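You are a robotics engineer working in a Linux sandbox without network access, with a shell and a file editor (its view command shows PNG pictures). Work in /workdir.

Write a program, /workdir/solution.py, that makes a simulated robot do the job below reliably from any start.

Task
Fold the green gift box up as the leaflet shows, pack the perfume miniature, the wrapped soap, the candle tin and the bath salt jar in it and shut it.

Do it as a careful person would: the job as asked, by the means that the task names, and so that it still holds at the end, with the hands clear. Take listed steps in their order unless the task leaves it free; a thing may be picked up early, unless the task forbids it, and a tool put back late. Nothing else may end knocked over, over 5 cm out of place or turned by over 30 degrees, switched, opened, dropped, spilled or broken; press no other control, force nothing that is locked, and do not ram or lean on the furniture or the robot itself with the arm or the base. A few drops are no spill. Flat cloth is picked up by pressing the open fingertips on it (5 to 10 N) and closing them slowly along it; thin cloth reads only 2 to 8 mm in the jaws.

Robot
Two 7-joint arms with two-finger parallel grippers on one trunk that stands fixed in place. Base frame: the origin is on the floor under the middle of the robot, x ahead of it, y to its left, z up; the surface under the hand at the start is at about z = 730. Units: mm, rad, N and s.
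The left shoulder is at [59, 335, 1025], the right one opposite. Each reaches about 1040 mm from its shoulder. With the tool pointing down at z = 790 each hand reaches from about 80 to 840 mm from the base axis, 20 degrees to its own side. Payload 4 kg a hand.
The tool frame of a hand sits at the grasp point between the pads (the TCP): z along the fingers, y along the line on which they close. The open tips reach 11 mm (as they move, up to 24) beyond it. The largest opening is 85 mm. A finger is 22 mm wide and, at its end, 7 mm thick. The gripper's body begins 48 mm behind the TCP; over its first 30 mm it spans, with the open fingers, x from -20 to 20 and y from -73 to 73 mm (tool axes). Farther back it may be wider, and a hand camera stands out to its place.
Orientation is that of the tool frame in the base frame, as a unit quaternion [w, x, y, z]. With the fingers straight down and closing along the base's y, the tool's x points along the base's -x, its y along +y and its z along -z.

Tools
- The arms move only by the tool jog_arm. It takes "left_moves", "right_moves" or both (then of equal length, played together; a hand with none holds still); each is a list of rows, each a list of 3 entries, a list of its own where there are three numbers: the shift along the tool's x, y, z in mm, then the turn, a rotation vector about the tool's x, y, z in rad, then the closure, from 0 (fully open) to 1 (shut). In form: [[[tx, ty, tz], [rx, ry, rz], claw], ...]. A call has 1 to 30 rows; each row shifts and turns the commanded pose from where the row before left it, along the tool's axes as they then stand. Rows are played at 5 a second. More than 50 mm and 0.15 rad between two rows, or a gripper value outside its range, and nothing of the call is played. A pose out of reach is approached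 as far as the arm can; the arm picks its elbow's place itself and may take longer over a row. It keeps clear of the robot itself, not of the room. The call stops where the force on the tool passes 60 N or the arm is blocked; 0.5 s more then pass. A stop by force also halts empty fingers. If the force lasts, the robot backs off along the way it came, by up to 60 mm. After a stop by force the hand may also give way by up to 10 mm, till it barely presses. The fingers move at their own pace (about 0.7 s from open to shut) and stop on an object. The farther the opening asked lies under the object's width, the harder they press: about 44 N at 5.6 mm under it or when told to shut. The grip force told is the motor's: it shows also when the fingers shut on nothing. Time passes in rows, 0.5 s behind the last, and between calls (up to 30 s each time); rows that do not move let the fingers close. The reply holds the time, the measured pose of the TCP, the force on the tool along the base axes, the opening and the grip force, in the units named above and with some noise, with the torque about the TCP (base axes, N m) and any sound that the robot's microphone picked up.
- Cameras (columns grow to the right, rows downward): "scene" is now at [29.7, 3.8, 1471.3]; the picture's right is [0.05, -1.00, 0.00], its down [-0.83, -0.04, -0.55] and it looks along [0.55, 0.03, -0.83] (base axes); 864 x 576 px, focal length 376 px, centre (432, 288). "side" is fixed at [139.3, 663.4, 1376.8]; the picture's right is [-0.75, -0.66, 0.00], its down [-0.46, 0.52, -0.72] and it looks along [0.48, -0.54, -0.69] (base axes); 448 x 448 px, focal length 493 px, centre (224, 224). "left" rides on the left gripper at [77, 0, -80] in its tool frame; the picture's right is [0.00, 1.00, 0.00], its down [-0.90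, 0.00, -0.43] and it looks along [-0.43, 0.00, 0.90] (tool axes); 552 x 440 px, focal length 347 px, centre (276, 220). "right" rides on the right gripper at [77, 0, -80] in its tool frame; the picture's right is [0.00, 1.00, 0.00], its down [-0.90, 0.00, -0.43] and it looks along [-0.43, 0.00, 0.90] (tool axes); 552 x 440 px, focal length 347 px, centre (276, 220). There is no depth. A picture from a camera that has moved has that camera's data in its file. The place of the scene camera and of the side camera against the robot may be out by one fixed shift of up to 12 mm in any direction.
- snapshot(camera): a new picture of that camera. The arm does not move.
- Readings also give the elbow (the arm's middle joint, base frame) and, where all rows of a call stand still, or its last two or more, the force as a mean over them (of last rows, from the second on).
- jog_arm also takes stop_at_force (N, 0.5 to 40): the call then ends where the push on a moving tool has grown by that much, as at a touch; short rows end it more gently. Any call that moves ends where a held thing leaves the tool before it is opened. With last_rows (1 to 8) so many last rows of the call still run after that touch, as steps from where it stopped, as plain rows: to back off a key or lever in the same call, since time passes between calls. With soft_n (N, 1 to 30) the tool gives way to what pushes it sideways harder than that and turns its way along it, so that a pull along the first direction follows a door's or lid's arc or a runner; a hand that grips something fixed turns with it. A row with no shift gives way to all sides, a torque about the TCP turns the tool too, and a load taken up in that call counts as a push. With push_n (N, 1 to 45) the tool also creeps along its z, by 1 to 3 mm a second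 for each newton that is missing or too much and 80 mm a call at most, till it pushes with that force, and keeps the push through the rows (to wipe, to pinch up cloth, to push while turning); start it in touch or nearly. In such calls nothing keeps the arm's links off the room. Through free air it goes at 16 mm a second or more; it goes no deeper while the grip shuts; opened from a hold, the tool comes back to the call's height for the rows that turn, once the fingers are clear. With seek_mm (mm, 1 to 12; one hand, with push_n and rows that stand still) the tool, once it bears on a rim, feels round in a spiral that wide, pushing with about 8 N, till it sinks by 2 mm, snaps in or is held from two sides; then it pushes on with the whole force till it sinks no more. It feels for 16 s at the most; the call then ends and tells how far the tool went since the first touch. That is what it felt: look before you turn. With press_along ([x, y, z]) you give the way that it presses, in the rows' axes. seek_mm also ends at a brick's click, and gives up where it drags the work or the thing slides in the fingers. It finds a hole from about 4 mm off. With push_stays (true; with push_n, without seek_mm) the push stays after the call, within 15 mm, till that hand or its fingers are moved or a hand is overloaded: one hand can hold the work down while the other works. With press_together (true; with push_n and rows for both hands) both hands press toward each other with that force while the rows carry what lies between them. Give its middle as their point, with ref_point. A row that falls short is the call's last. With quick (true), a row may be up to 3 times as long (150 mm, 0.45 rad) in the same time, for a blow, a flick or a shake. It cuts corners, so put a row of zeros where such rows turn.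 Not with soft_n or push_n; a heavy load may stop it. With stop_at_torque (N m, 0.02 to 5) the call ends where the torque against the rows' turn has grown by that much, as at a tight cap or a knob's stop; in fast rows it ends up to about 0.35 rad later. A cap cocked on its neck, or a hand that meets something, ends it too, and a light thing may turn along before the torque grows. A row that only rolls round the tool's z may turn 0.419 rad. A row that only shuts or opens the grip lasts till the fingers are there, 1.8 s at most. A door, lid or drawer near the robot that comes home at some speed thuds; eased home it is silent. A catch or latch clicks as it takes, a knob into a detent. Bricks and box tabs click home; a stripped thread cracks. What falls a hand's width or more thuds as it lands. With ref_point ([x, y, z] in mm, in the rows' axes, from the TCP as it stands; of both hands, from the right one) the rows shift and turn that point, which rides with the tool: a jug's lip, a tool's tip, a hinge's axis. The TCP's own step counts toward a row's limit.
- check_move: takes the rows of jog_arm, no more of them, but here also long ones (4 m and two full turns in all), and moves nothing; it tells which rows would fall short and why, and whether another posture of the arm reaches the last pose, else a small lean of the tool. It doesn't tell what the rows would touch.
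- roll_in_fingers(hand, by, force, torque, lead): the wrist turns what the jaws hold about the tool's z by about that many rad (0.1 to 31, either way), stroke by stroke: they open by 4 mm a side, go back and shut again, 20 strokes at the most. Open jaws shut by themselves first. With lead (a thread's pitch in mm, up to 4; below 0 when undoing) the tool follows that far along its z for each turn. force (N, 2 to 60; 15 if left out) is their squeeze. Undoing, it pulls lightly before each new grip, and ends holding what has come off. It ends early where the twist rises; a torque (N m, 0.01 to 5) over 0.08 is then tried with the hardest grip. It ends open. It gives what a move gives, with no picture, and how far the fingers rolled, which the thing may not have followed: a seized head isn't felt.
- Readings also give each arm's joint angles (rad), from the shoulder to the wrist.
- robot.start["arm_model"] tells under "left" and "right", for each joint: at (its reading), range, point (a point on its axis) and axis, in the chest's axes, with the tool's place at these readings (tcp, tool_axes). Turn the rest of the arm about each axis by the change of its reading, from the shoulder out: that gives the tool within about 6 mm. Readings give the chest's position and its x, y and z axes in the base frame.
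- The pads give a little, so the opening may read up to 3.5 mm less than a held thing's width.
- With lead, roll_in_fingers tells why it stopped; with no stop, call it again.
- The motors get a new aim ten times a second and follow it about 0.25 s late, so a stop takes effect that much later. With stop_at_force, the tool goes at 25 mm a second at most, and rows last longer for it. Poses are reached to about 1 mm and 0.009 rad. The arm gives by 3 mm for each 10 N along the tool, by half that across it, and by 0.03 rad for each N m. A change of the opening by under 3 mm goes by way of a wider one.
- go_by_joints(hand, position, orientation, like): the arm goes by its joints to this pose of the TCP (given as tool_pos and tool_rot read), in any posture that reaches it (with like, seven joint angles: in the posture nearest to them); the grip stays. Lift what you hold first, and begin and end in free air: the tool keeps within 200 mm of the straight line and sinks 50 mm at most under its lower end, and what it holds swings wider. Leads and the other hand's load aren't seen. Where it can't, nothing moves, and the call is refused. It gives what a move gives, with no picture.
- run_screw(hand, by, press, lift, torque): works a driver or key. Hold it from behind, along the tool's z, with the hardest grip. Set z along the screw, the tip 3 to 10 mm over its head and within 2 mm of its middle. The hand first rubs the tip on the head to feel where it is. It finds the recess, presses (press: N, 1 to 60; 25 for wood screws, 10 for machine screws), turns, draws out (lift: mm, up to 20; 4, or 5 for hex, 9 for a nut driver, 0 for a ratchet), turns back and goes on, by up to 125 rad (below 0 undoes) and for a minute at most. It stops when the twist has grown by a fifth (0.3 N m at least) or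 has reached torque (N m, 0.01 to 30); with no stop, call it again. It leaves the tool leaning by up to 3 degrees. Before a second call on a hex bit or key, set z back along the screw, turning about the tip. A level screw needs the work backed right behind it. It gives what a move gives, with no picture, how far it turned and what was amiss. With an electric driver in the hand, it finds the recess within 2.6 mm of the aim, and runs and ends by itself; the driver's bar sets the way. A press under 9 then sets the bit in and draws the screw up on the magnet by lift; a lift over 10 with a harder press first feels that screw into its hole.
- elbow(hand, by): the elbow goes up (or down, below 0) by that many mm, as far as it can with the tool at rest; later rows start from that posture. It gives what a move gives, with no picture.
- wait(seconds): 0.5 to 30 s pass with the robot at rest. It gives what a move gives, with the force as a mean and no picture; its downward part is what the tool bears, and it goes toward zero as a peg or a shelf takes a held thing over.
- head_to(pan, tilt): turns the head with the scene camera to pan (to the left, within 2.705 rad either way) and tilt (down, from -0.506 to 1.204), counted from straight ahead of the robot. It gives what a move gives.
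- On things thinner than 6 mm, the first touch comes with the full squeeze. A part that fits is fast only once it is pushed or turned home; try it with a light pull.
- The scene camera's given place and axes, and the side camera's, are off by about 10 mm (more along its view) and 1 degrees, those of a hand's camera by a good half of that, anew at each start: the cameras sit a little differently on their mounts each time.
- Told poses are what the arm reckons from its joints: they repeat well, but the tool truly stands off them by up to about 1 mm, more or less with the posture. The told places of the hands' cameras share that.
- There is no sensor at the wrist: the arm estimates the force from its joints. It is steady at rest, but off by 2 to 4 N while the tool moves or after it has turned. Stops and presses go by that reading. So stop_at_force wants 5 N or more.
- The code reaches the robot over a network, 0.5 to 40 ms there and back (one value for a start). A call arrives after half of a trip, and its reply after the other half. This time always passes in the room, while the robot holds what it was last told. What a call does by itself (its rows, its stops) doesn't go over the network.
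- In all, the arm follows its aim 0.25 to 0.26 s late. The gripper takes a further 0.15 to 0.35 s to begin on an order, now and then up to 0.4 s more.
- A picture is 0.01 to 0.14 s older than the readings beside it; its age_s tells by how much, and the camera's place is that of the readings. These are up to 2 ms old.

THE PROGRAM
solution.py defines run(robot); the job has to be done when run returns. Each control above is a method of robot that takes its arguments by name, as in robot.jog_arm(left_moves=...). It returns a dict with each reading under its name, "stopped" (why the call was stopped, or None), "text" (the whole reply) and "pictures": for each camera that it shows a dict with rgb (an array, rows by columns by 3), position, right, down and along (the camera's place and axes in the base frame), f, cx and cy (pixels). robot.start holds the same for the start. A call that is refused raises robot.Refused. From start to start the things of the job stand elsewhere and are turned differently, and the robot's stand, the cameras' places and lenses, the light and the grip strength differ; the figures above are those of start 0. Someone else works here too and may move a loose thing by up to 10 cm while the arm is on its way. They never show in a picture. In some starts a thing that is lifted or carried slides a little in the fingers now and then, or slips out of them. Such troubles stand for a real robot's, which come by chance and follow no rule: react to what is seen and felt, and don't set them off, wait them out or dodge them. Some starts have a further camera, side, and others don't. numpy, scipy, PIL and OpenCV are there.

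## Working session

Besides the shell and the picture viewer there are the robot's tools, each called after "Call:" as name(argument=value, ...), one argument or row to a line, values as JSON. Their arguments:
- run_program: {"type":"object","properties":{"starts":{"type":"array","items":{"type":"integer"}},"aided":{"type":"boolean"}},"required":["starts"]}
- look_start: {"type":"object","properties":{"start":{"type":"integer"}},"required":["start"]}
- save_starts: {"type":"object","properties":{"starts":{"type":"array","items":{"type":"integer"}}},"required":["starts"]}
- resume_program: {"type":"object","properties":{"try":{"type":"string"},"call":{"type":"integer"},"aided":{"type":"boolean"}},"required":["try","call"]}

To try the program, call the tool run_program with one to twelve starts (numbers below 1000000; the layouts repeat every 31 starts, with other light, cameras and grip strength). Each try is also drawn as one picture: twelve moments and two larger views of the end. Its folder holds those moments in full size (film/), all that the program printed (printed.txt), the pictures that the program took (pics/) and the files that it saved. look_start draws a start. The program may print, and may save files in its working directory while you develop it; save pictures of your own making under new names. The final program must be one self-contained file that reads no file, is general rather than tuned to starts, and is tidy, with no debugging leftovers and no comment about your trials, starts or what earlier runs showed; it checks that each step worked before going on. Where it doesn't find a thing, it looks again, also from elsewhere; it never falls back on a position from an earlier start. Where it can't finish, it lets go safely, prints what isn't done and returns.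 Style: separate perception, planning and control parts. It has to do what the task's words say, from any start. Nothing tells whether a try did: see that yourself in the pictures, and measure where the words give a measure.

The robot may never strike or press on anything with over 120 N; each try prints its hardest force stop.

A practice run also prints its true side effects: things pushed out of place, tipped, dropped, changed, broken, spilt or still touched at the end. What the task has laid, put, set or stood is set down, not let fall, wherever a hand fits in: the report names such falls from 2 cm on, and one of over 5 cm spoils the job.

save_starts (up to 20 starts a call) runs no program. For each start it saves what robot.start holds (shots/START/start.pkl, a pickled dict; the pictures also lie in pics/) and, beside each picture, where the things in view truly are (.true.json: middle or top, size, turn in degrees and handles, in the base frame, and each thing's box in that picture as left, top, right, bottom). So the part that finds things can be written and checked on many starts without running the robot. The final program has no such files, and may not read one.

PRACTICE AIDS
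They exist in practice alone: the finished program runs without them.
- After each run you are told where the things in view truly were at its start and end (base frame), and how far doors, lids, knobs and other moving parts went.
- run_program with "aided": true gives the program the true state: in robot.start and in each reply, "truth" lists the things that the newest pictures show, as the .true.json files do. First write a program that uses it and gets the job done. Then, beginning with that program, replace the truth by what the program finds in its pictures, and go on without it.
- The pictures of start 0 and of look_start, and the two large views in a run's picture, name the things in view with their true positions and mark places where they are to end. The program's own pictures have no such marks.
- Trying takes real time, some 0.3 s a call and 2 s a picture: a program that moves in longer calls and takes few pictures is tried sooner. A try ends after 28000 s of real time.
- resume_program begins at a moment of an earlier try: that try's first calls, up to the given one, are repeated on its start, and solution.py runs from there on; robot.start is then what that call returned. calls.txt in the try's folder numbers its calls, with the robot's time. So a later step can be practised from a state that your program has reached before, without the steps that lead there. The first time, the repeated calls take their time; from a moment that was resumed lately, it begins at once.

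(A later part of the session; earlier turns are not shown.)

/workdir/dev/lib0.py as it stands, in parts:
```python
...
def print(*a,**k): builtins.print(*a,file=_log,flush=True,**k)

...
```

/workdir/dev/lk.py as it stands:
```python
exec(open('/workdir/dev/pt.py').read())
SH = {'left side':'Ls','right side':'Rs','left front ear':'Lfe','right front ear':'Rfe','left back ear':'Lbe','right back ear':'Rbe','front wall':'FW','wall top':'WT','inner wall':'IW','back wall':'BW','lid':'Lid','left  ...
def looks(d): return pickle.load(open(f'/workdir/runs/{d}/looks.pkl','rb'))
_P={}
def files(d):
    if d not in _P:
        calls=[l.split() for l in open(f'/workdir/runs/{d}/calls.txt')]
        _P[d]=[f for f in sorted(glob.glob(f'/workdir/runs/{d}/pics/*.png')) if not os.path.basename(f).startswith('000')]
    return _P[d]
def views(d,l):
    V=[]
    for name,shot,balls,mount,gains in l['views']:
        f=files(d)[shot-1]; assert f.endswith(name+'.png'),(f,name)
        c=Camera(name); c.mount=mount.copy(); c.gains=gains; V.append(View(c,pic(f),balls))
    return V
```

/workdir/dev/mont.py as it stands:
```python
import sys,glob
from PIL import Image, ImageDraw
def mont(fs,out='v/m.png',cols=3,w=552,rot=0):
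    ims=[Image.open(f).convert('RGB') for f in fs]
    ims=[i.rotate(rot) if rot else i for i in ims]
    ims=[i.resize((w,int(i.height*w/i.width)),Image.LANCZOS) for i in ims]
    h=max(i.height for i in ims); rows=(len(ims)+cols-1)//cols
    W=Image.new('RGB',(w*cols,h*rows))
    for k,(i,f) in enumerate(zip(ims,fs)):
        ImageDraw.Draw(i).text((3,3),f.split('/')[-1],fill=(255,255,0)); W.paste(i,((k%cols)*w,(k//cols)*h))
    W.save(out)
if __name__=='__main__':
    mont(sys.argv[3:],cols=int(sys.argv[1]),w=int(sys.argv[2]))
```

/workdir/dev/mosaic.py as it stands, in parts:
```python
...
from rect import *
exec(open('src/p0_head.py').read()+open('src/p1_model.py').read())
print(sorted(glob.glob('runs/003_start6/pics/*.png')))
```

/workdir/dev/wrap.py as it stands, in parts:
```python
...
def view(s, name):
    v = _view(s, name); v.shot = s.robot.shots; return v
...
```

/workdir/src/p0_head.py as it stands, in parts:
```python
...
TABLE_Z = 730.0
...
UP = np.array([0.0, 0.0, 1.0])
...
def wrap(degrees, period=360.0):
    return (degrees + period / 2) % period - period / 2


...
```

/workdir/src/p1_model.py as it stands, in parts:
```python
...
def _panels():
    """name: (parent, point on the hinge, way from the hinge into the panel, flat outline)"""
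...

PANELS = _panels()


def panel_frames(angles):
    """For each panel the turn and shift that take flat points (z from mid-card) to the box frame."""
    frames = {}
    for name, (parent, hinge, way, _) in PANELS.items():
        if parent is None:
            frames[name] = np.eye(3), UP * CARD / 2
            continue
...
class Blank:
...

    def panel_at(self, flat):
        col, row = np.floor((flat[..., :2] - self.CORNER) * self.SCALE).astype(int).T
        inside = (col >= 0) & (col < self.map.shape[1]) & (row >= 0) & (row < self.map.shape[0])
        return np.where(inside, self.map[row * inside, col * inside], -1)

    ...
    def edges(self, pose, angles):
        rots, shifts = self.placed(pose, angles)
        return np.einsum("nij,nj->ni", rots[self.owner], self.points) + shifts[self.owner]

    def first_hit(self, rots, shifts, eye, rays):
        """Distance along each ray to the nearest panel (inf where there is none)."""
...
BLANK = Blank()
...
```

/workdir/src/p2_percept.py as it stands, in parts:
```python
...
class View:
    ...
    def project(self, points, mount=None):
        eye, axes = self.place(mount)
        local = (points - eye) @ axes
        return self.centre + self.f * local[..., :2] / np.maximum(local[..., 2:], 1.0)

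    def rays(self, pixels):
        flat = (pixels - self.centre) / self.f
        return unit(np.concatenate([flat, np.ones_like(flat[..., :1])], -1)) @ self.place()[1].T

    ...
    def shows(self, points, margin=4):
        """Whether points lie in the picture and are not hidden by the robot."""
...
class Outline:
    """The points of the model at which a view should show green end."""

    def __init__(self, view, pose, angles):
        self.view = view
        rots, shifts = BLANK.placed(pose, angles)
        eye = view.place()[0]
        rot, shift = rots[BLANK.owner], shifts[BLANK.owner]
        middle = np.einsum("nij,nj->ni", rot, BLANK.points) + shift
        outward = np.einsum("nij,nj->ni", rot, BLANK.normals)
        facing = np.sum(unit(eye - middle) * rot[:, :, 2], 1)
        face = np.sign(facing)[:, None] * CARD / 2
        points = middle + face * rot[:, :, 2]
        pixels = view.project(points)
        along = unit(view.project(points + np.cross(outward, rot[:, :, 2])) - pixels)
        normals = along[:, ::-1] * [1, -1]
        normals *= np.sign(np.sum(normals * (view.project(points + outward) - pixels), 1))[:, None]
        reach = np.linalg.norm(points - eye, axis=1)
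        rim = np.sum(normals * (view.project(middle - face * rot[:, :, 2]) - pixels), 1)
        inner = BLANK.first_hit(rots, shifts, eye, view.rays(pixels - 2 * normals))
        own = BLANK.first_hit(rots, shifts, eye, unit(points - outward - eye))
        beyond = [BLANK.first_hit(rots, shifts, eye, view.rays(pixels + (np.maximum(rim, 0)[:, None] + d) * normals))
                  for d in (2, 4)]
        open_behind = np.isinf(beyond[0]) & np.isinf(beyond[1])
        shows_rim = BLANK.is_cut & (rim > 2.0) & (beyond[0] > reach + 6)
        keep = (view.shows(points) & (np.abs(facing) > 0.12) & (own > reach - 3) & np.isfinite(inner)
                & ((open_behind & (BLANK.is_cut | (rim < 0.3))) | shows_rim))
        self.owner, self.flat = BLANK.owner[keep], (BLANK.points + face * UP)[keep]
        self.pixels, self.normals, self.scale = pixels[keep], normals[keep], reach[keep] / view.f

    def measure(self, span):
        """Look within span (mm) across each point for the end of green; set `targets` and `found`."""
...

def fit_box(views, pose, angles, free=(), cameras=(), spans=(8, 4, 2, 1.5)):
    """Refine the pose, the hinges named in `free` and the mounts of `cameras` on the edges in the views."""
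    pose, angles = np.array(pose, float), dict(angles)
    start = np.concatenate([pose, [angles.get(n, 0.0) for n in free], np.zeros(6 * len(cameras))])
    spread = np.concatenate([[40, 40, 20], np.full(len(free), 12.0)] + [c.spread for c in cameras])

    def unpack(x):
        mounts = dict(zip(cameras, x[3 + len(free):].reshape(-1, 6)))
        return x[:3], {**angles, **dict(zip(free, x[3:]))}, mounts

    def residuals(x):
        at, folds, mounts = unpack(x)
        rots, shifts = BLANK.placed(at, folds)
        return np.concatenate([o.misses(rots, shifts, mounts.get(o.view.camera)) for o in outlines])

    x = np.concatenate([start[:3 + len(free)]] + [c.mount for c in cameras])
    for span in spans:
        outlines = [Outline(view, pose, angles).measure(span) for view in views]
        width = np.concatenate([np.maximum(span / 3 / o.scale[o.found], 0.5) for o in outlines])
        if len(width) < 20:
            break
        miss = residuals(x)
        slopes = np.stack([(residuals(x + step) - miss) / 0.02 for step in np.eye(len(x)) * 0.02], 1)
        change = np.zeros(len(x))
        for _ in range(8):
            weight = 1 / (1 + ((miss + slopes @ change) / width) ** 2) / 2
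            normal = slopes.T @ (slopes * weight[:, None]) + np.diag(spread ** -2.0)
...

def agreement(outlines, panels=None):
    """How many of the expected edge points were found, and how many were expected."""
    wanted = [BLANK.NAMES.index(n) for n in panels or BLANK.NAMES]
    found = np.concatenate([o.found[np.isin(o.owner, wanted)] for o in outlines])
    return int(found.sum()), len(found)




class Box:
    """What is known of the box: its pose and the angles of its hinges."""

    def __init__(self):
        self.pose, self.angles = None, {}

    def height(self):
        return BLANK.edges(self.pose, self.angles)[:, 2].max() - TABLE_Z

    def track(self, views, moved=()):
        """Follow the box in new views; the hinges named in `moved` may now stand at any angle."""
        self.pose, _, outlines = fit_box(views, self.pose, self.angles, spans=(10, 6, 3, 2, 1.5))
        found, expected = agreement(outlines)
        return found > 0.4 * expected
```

View /workdir/v/m.png

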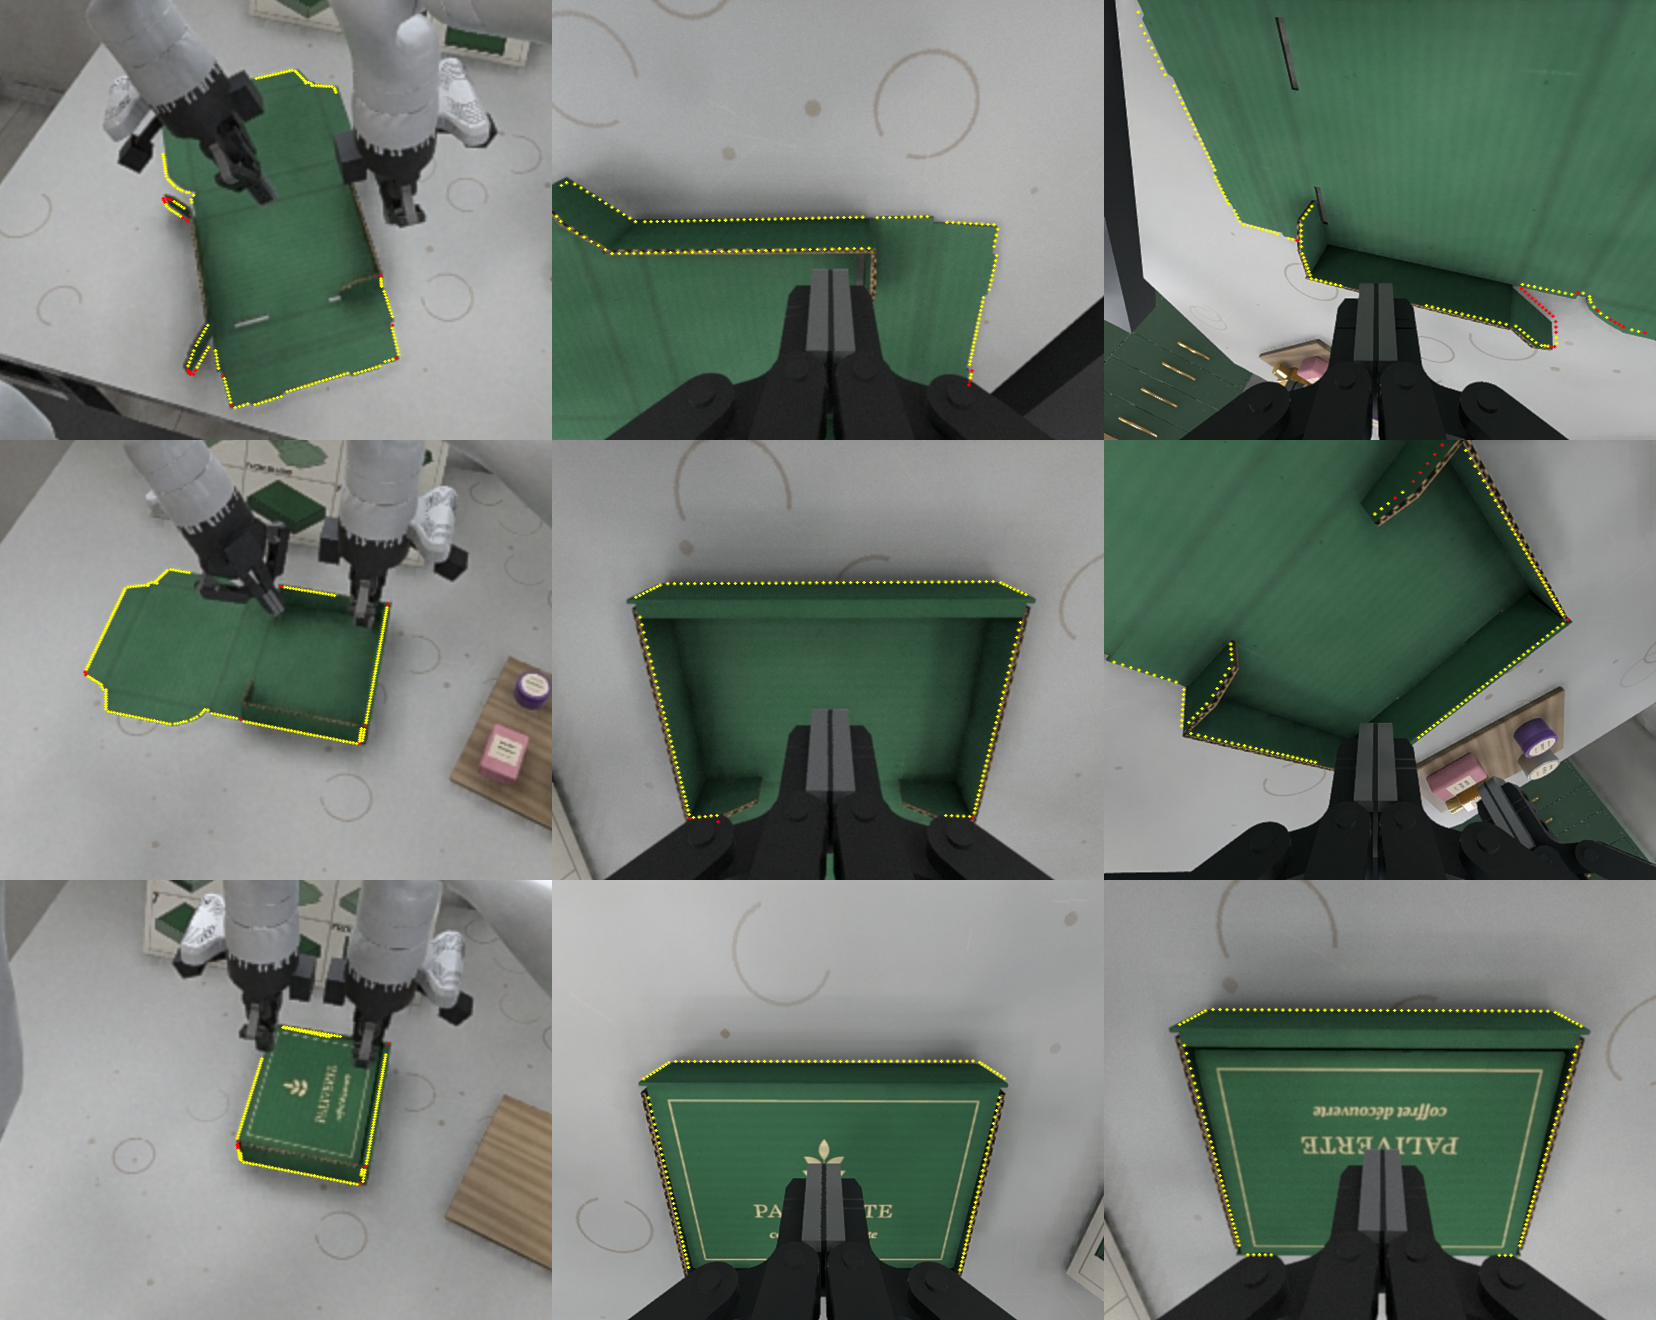

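```bash
cd /workdir && python3 - <<'E'
import re
s=open('src/p2_percept.py').read()
i=s.index('def agreement(outlines')
s=s[:i]+'''def agreement(outlines, panels=None):
    """How many of the expected edge points were found, and how many were expected."""
    wanted = [BLANK.NAMES.index(n) for n in panels or BLANK.NAMES]
    found = np.concatenate([o.found[np.isin(o.owner, wanted)] for o in outlines])
    return int(found.sum()), len(found)


def merit(outlines):
    found, expected = agreement(outlines)
    return found - 0.8 * (expected - found)


def scan_hinges(views, pose, angles, names, values, span):
    """The best of several settings of some hinges."""
    return max(({**angles, **dict(zip(names, value))} for value in values),
               key=lambda setting: merit([Outline(view, pose, setting).measure(span) for view in views]))


def search_hinges(views, pose, angles, moved):
    """(pose, angles, outlines) when the hinges in `moved` may stand at any angle."""
    still = [name for name in BLANK.NAMES if not set(lineage(name)) & set(moved)]
    pose = fit_box(views, pose, angles, panels=still, spans=(16, 10, 6, 3, 2))[0]
    chain = [name for name in moved if name in ROLLING]
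    if chain:
        folds = itertools.product(*[(0, 22, 36, 50, 68, 90) if name in ROLLING[:2] else (0, 48, 90) for name in chain])
        angles = scan_hinges(views, pose, angles, chain, folds, 8)
    for name in moved:
        near = angles.get(name, 0)
        values = near + np.arange(-24, 25, 3) if chain else np.arange(-48 if "ear" in name else 0, 140, 4)
        angles = scan_hinges(views, pose, angles, [name], sorted(values[:, None], key=lambda v: abs(v - near)), 3)
    return fit_box(views, pose, angles, moved, spans=(4, 2, 1.5))


class Box:
    """What is known of the box: its pose and the angles of its hinges."""

    def __init__(self):
        self.pose, self.angles, self.unseen = None, {}, []

    def height(self):
        return BLANK.edges(self.pose, self.angles)[:, 2].max() - TABLE_Z

    def track(self, views, moved=()):
        """Follow the box in new views, with the hinges in `moved` free; tells whether it fits them."""
        def fits(outlines, panels=None, part=0.6):
            found, expected = agreement(outlines, panels)
            return found >= part * expected

        result = fit_box(views, self.pose, self.angles, moved, spans=(10, 6, 3, 2, 1.5))
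        if not all(fits(result[2], panels, 0.7) for panels in [None] + [[name] for name in moved]):
            result = max(result, search_hinges(views, self.pose, self.angles, moved), key=lambda r: merit(r[2]))
        if not fits(result[2]) or agreement(result[2])[0] < 40:
            return False
        self.pose, self.angles, outlines = result
        self.unseen = [name for name in moved if agreement(outlines, [name])[0] < 7]
        return True
'''
s=s.replace('''def fit_box(views, pose, angles, free=(), cameras=(), spans=(8, 4, 2, 1.5)):''','''def fit_box(views, pose, angles, free=(), cameras=(), panels=None, spans=(8, 4, 2, 1.5)):''')
s=s.replace('''        outlines = [Outline(view, pose, angles).measure(span) for view in views]
        width''','''        outlines = [Outline(view, pose, angles, panels).measure(span) for view in views]
        width''')
s=s.replace('''    def __init__(self, view, pose, angles):
        self.view = view''','''    def __init__(self, view, pose, angles, panels=None):
        self.view = view''')
s=s.replace('''                & ((open_behind & (BLANK.is_cut | (rim < 0.3))) | shows_rim))
''','''                & ((open_behind & (BLANK.is_cut | (rim < 0.3))) | shows_rim) & BLANK.owned_by(panels))
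''')
s=s.replace('''    wanted = [BLANK.NAMES.index(n) for n in panels or BLANK.NAMES]
    found = np.concatenate([o.found[np.isin(o.owner, wanted)] for o in outlines])
''','''    found = np.concatenate([o.found[BLANK.owned_by(panels)[o.kept]] for o in outlines])
''')
s=s.replace('''        self.owner, self.flat = BLANK.owner[keep], (BLANK.points + face * UP)[keep]''','''        self.kept, self.owner, self.flat = keep, BLANK.owner[keep], (BLANK.points + face * UP)[keep]''')
open('src/p2_percept.py','w').write(s)
s=open('src/p1_model.py').read()
s=s.replace('''PANELS = _panels()

''','''PANELS = _panels()
ROLLING = ("front wall", "back wall", "wall top", "inner wall", "lid")     # hinges that fold in a chain


def lineage(name):
    """A panel and all that it hangs on."""
    return [name] + lineage(PANELS[name][0]) if name else []

''')
s=s.replace('''    def panel_at(self, flat):''','''    def owned_by(self, panels):
        return np.isin(self.owner, [self.NAMES.index(name) for name in panels or self.NAMES])

    def panel_at(self, flat):''')
open('src/p1_model.py','w').write(s)
E
cat > dev/t10.py <<'E'
exec(open('/workdir/dev/lk.py').read())
mode=sys.argv[1]
for d in sys.argv[2:]:
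    print('==',d)
    for i,l in enumerate(looks(d)):
        if not l['moved'] or l['pose'] is None: continue
        V=views(d,l); b=Box(); b.pose,b.angles=l['before'][0].copy(),dict(l['before'][1])
        if mode=='wrong': b.angles.update({n:0 for n in l['moved']})
        if mode=='half': b.angles.update({n:b.angles[n]*.55 for n in l['moved']})
        t=time.time(); ok=b.track(V,l['moved']); e=b.pose-l['pose']; e[2]=wrap(e[2])
        o=[Outline(v,b.pose,b.angles).measure(1.5) for v in V]
        print(i,'' if ok else 'LOST',e.round(1),'%d/%d'%agreement(o),' '.join('%s%.0f/%.0f%s(%d/%d)'%(SH[n],b.angles.get(n,0),l['angles'][n],'!' if abs(b.angles.get(n,0)-l['angles'][n])>5 else '',*agreement(o,[n])) for n in l['moved']),'%.1fs'%(time.time()-t))
E
python3 dev/t10.py asis 057_start22 057_start12 049_start1 > v/a.txt & python3 dev/t10.py wrong 057_start22 057_start7 > v/b.txt; wait; cat v/a.txt v/b.txt
```

```text
== 057_start22
2  [ 1.5  0.1 -0.8] 543/569 Rs91/91(102/102) Rfe-40/-42(55/62) Rbe-40/-42(44/59) 0.3s
5  [ 0.2 -1.1 -1. ] 545/577 Ls90/90(109/109) Lfe-40/-39(76/81) Lbe-39/-39(64/75) 0.3s
8  [ 1.7  0.1 -0.9] 449/481 Rfe87/88(22/24) 0.3s
11  [ 0.4 -1.  -0.9] 491/508 Lbe92/92(15/16) 0.3s
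14  [ 0.1  0.6 -1.1] 413/444 Rbe96/96(15/16) 0.3s
17  [ 0.5 -1.6 -0.5] 337/348 Lfe87/84(18/20) 0.3s
22  [-0.5  0.  -0.1] 496/523 FW85/89(62/65) WT49/81!(46/52) IW98/98(33/33) 0.3s
24  [ 1.3 -1.3 -0.2] 224/231 FW84/89(0/0) WT88/89(36/38) IW91/90(0/0) Ls89/91(62/63) Rs94/91(21/24) Lfe90/90(0/0) Rfe90/90(0/0) 0.2s
27  [-3.  -1.2 -0.7] 464/487 Rw99/98(85/85) 0.3s
30  [-1.7 -1.6 -0.9] 449/464 Fl51/50(130/132) 0.3s
33  [-0.6 -1.8 -0.4] 440/454 Lw96/97(101/101) 0.3s
41  [ 0.1 -0.2  0.1] 453/464 BW89/87(73/78) Lid92/96(61/61) Fl86/84(0/0) 0.3s
== 057_start12
2  [ 0.2 -1.7  0. ] 504/519 Ls89/89(123/125) Lfe-38/-38(39/39) Lbe-38/-38(48/51) 0.3s
5  [-1.  -0.2 -0.3] 604/643 Rs89/90(125/127) Rfe-41/-40(80/81) Rbe-38/-40(36/53) 5.3s
8  [ 0.9 -0.2 -0.1] 599/613 Lbe95/94(16/16) 0.3s
11  [ 0.2 -0.5 -0.3] 503/529 Lfe88/85(5/7) 0.3s
14  [-0.1  0.4 -0.2] 579/608 Rfe101/85!(5/8) 2.4s
17  [-0.6 -0.5 -0.5] 572/596 Rbe93/93(16/17) 0.3s
20  [ 0.2 -1.2  0.3] 494/500 FW52/52(9/9) WT55/56(92/94) IW61/61(95/95) 4.6s
21  [ 0.2 -1.2  0.3] 489/498 FW52/52(9/9) WT57/56(91/94) IW58/61(96/96) 0.3s
24  [ 0.2 -0.6 -0.5] 495/509 FW10/13(27/27) WT34/13!(1/2) IW2/20!(150/157) 4.4s
== 049_start1
2  [ 0.5  0.6 -0.2] 584/592 Rs92/90(100/101) Rfe-39/-41(35/35) Rbe-41/-41(52/55) 0.3s
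5  [ 0.2 -0.4 -0.4] 619/637 Ls92/90(91/95) Lfe-41/-40(46/48) Lbe-42/-40(40/45) 0.3s
8  [-0.3 -0.6 -0.4] 529/556 Rfe81/78(3/3) 0.3s
11  [ 0.1  0.5 -0.3] 651/673 Lfe80/79(29/29) 0.3s
14  [ 0.3 -0.5 -0.5] 560/571 Lbe97/95(16/16) 0.3s
17  [1.  0.2 0.1] 656/673 Rbe93/92(23/30) 0.3s
20  [ 0.3  0.3 -0.3] 561/591 FW49/50(11/12) WT58/49!(49/49) IW23/34!(96/107) 4.5s
21  [ 0.4 -0.  -0.3] 573/597 FW51/50(11/13) WT22/49!(1/1) IW63/34!(147/154) 0.3s
== 057_start22
2  [ 1.5  0.1 -0.8] 544/569 Rs91/91(102/102) Rfe-40/-42(55/62) Rbe-40/-42(45/59) 5.0s
5  [-0.2 -0.4 -1.1] 419/454 Ls134/90!(71/73) Lfe-1/-39!(12/12) Lbe1/-39!(12/12) 5.1s
8  [ 1.7  0.1 -0.9] 449/481 Rfe88/88(22/24) 2.2s
11  [ 0.4 -1.  -0.9] 491/508 Lbe92/92(15/16) 2.2s
14  [ 0.1  0.6 -1.1] 413/444 Rbe96/96(15/16) 2.3s
17  [ 0.5 -1.6 -0.5] 337/348 Lfe87/84(18/20) 2.2s
22  [-0.6  0.  -0.2] 475/534 FW84/89!(46/51) WT60/81!(48/54) IW44/98!(33/62) 4.3s
24  [-0.4 -3.  -0.8] 211/328 FW101/89!(79/83) WT60/89!(0/0) IW48/90!(0/0) Ls-4/91!(18/55) Rs-16/91!(24/24) Lfe24/90!(0/27) Rfe24/90!(0/3) 4.3s
27  [-3.  -1.2 -0.7] 464/487 Rw99/98(85/85) 1.8s
30  [-0.9 -1.7 -0.7] 444/460 Fl49/50(130/134) 0.3s
33  [-0.6 -1.8 -0.4] 440/454 Lw96/97(101/101) 1.8s
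41  [-0.1 -1.2 -0.2] 430/483 BW87/87(72/78) Lid106/96!(41/41) Fl41/84!(37/80) 3.0s
== 057_start7
2  [-0.6 -0.5 -0.5] 592/604 Ls91/91(129/133) Lfe-41/-41(53/55) Lbe-41/-41(52/53) 5.3s
5  [ 0.3  0.4 -0.3] 508/542 Rs89/89(114/116) Rfe-36/-37(29/29) Rbe-36/-37(44/61) 5.3s
8  [-0.9 -1.2 -0.6] 520/540 Lfe89/86(12/15) 2.2s
11  [ 0.6 -0.7 -0.4] 413/430 Rbe3/92!(11/11) 0.2s
14  [-1.   0.  -0.6] 524/556 Rfe82/83(29/29) 2.0s
17  [-0.2 -0.6 -0.7] 539/560 Lbe102/97!(7/9) 2.0s
20  [ 0.1 -0.5  0. ] 520/525 FW49/52(9/9) WT53/56(95/96) IW65/60!(105/105) 3.9s
21  [ 0.1 -1.  -0. ] 519/526 FW46/52!(8/8) WT41/56!(48/49) IW81/60!(152/152) 3.7s
24  [-0.3 -0.8  0.1] 495/514 FW12/13(35/35) WT31/13!(1/2) IW2/21!(156/164) 3.7s
```

```bash
cd /workdir && python3 - <<'E'
s=open('src/p2_percept.py').read()
s=s.replace('''        normals *= np.sign(np.sum(normals * (view.project(points + outward) - pixels), 1))[:, None]
''','''        beyond = points + outward - face * rot[:, :, 2] * (np.sum(outward * (eye - middle), 1) > 0)[:, None]
        normals *= np.sign(np.sum(normals * (view.project(beyond) - pixels), 1))[:, None]
''')
s=s.replace('''        beyond = [BLANK.first_hit(rots, shifts, eye, view.rays(pixels + (np.maximum(rim, 0)[:, None] + d) * normals))
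                  for d in (2, 4)]
        open_behind = np.isinf(beyond[0]) & np.isinf(beyond[1])
        shows_rim = BLANK.is_cut & (rim > 2.0) & (beyond[0] > reach + 6)
        keep = (view.shows(points) & (np.abs(facing) > 0.12) & (own > reach - 3) & np.isfinite(inner)
                & ((open_behind & (BLANK.is_cut | (rim < 0.3))) | shows_rim) & BLANK.owned_by(panels))
''','''        behind = [BLANK.first_hit(rots, shifts, eye, view.rays(pixels + (np.maximum(rim, 0)[:, None] + d) * normals))
                  for d in (2, 4)]
        shows_end = np.isinf(behind).all(0) & (np.abs(facing) > 0.12) & (BLANK.is_cut | (rim < 0.3))
        shows_rim = BLANK.is_cut & (rim > 2.0) & (behind[0] > reach + 6)
        keep = (view.shows(points) & (own > reach - 3) & np.isfinite(inner) & (shows_end | shows_rim)
                & BLANK.owned_by(panels))
''')
open('src/p2_percept.py','w').write(s)
E
python3 dev/t10.py asis 057_start7 057_start12 > v/a.txt & python3 dev/t10.py asis 049_start1 044_start3 > v/b.txt; wait; cat v/a.txt v/b.txt; ls runs/057_start22/pics | grep png | tail -42 | tr '\n' ' '
```

```text
== 057_start7
2  [-0.6 -0.5 -0.5] 592/604 Ls91/91(129/133) Lfe-41/-41(53/55) Lbe-41/-41(52/53) 0.2s
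5  [ 0.1 -0.  -0.3] 550/576 Rs89/89(113/116) Rfe-36/-37(29/29) Rbe-35/-37(45/62) 0.2s
8  [-0.7 -0.8 -0.4] 536/568 Lfe89/86(17/21) 0.2s
11  [ 0.4 -0.9 -0.4] 460/483 Rbe94/92(18/18) 0.2s
14  [-0.9  0.1 -0.7] 534/571 Rfe82/83(29/29) 0.2s
17  [-0.2 -0.5 -0.7] 571/590 Lbe96/97(16/17) 0.2s
20  [-0.  -0.7 -0. ] 548/556 FW49/52(9/9) WT54/56(95/98) IW64/60(105/105) 3.3s
21  [-0.2 -0.8 -0. ] 543/552 FW49/52(8/9) WT58/56(95/98) IW60/60(104/104) 0.2s
24  [-0.2 -0.6  0.1] 522/541 FW12/13(35/35) WT30/13!(1/2) IW3/21!(156/164) 3.4s
== 057_start12
2  [ 0.2 -1.7  0. ] 504/519 Ls89/89(123/125) Lfe-38/-38(39/39) Lbe-38/-38(48/51) 0.2s
5  [-1.  -0.2 -0.3] 604/643 Rs89/90(125/127) Rfe-41/-40(80/81) Rbe-38/-40(36/53) 3.9s
8  [ 0.9 -0.3 -0.1] 608/629 Lbe98/94(26/31) 0.2s
11  [-0.4 -0.4 -0.5] 545/571 Lfe86/85(11/14) 0.2s
14  [-0.1  0.4 -0.2] 589/620 Rfe85/85(16/20) 0.2s
17  [-0.6 -0.4 -0.5] 597/621 Rbe93/93(16/17) 0.2s
20  [ 0.1 -1.2  0.3] 506/512 FW52/52(9/9) WT55/56(92/94) IW61/61(95/95) 3.4s
21  [ 0.1 -1.1  0.3] 505/513 FW52/52(9/9) WT57/56(91/94) IW58/61(95/95) 0.3s
24  [-0.5  0.  -0.6] 510/524 FW10/13(27/27) WT36/13!(1/2) IW-0/20!(150/157) 3.9s
== 049_start1
2  [ 0.5  0.6 -0.2] 584/592 Rs92/90(100/101) Rfe-39/-41(35/35) Rbe-41/-41(52/55) 0.2s
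5  [ 0.2 -0.4 -0.4] 628/651 Ls92/90(92/95) Lfe-39/-40(52/57) Lbe-41/-40(42/50) 0.2s
8  [ 0.1 -0.2 -0.4] 559/588 Rfe78/78(13/14) 0.2s
11  [ 0.1  0.5 -0.3] 651/673 Lfe80/79(29/29) 0.2s
14  [ 0.3 -0.5 -0.5] 574/586 Lbe96/95(30/31) 0.2s
17  [1.1 0.2 0.1] 673/687 Rbe93/92(24/30) 0.2s
20  [ 0.3  0.3 -0.3] 561/591 FW49/50(11/12) WT58/49!(49/49) IW23/34!(96/107) 3.3s
21  [ 0.4 -0.  -0.3] 573/597 FW51/50(11/13) WT22/49!(1/1) IW63/34!(147/154) 0.2s
== 044_start3
2  [ 1.  -0.7  0.4] 546/563 Ls88/89(127/129) Lfe-36/-37(31/35) Lbe-36/-37(43/45) 0.2s
5  [ 0.   0.1 -0.2] 624/651 Rs90/91(126/131) Rfe-40/-40(77/80) Rbe-39/-40(53/53) 0.2s
8  [-0.2 -0.3 -0.1] 610/660 Lbe97/95(35/37) 0.2s
11  [ 0.3 -0.3 -0.2] 529/546 Lfe79/79(18/19) 0.2s
14  [ 0.2  0.2 -0.2] 526/609 Rfe78/78(15/20) 0.2s
17  [ 0.7 -0.5 -0.1] 597/651 Rbe95/94(26/27) 0.2s
22  [ 0.2 -0.2 -0.4] 499/515 FW2/0(31/31) WT-1/0(0/3) IW-3/0(130/131) 3.5s
23  [ 0.2 -0.3 -0.3] 494/510 FW2/0(31/31) WT-2/0(0/3) IW-1/0(129/130) 3.3s
26  [ 0.1 -0.5 -0.4] 500/519 FW1/1(31/31) WT-2/-0(0/3) IW-1/-0(126/128) 3.3s
27  [ 0.  -0.4 -0.4] 500/518 FW1/1(31/31) WT-3/-0(0/3) IW1/-0(126/128) 4.2s
30  [ 0.9 -0.3 -0.4] 503/520 FW2/1(31/31) WT-1/-1(0/3) IW-2/-1(130/131) 4.4s
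303_left.png 304_right.png 308_scene.png 309_right.png 310_left.png 314_scene.png 315_left.png 316_right.png 328_scene.png 329_right.png 330_left.png 333_left.png 335_left.png 341_scene.png 342_left.png 349_left.png 352_left.png 354_left.png 356_left.png 358_left.png 365_scene.png 366_left.png 373_left.png 376_right.png 382_scene.png 383_right.png 390_right.png 393_right.png 399_scene.png 400_right.png 407_right.png 410_scene.png 411_left.png 415_scene.png 416_left.png 417_right.png 421_scene.png 422_left.png 423_right.png 455_scene.png 456_left.png 457_right.png 
```

```bash
cd /workdir && python3 dev/mont.py 3 552 $(for n in 333 335 349 352 354 356 358 373 366; do echo runs/057_start22/pics/${n}_left.png; done)
```

```text
(no output)
```

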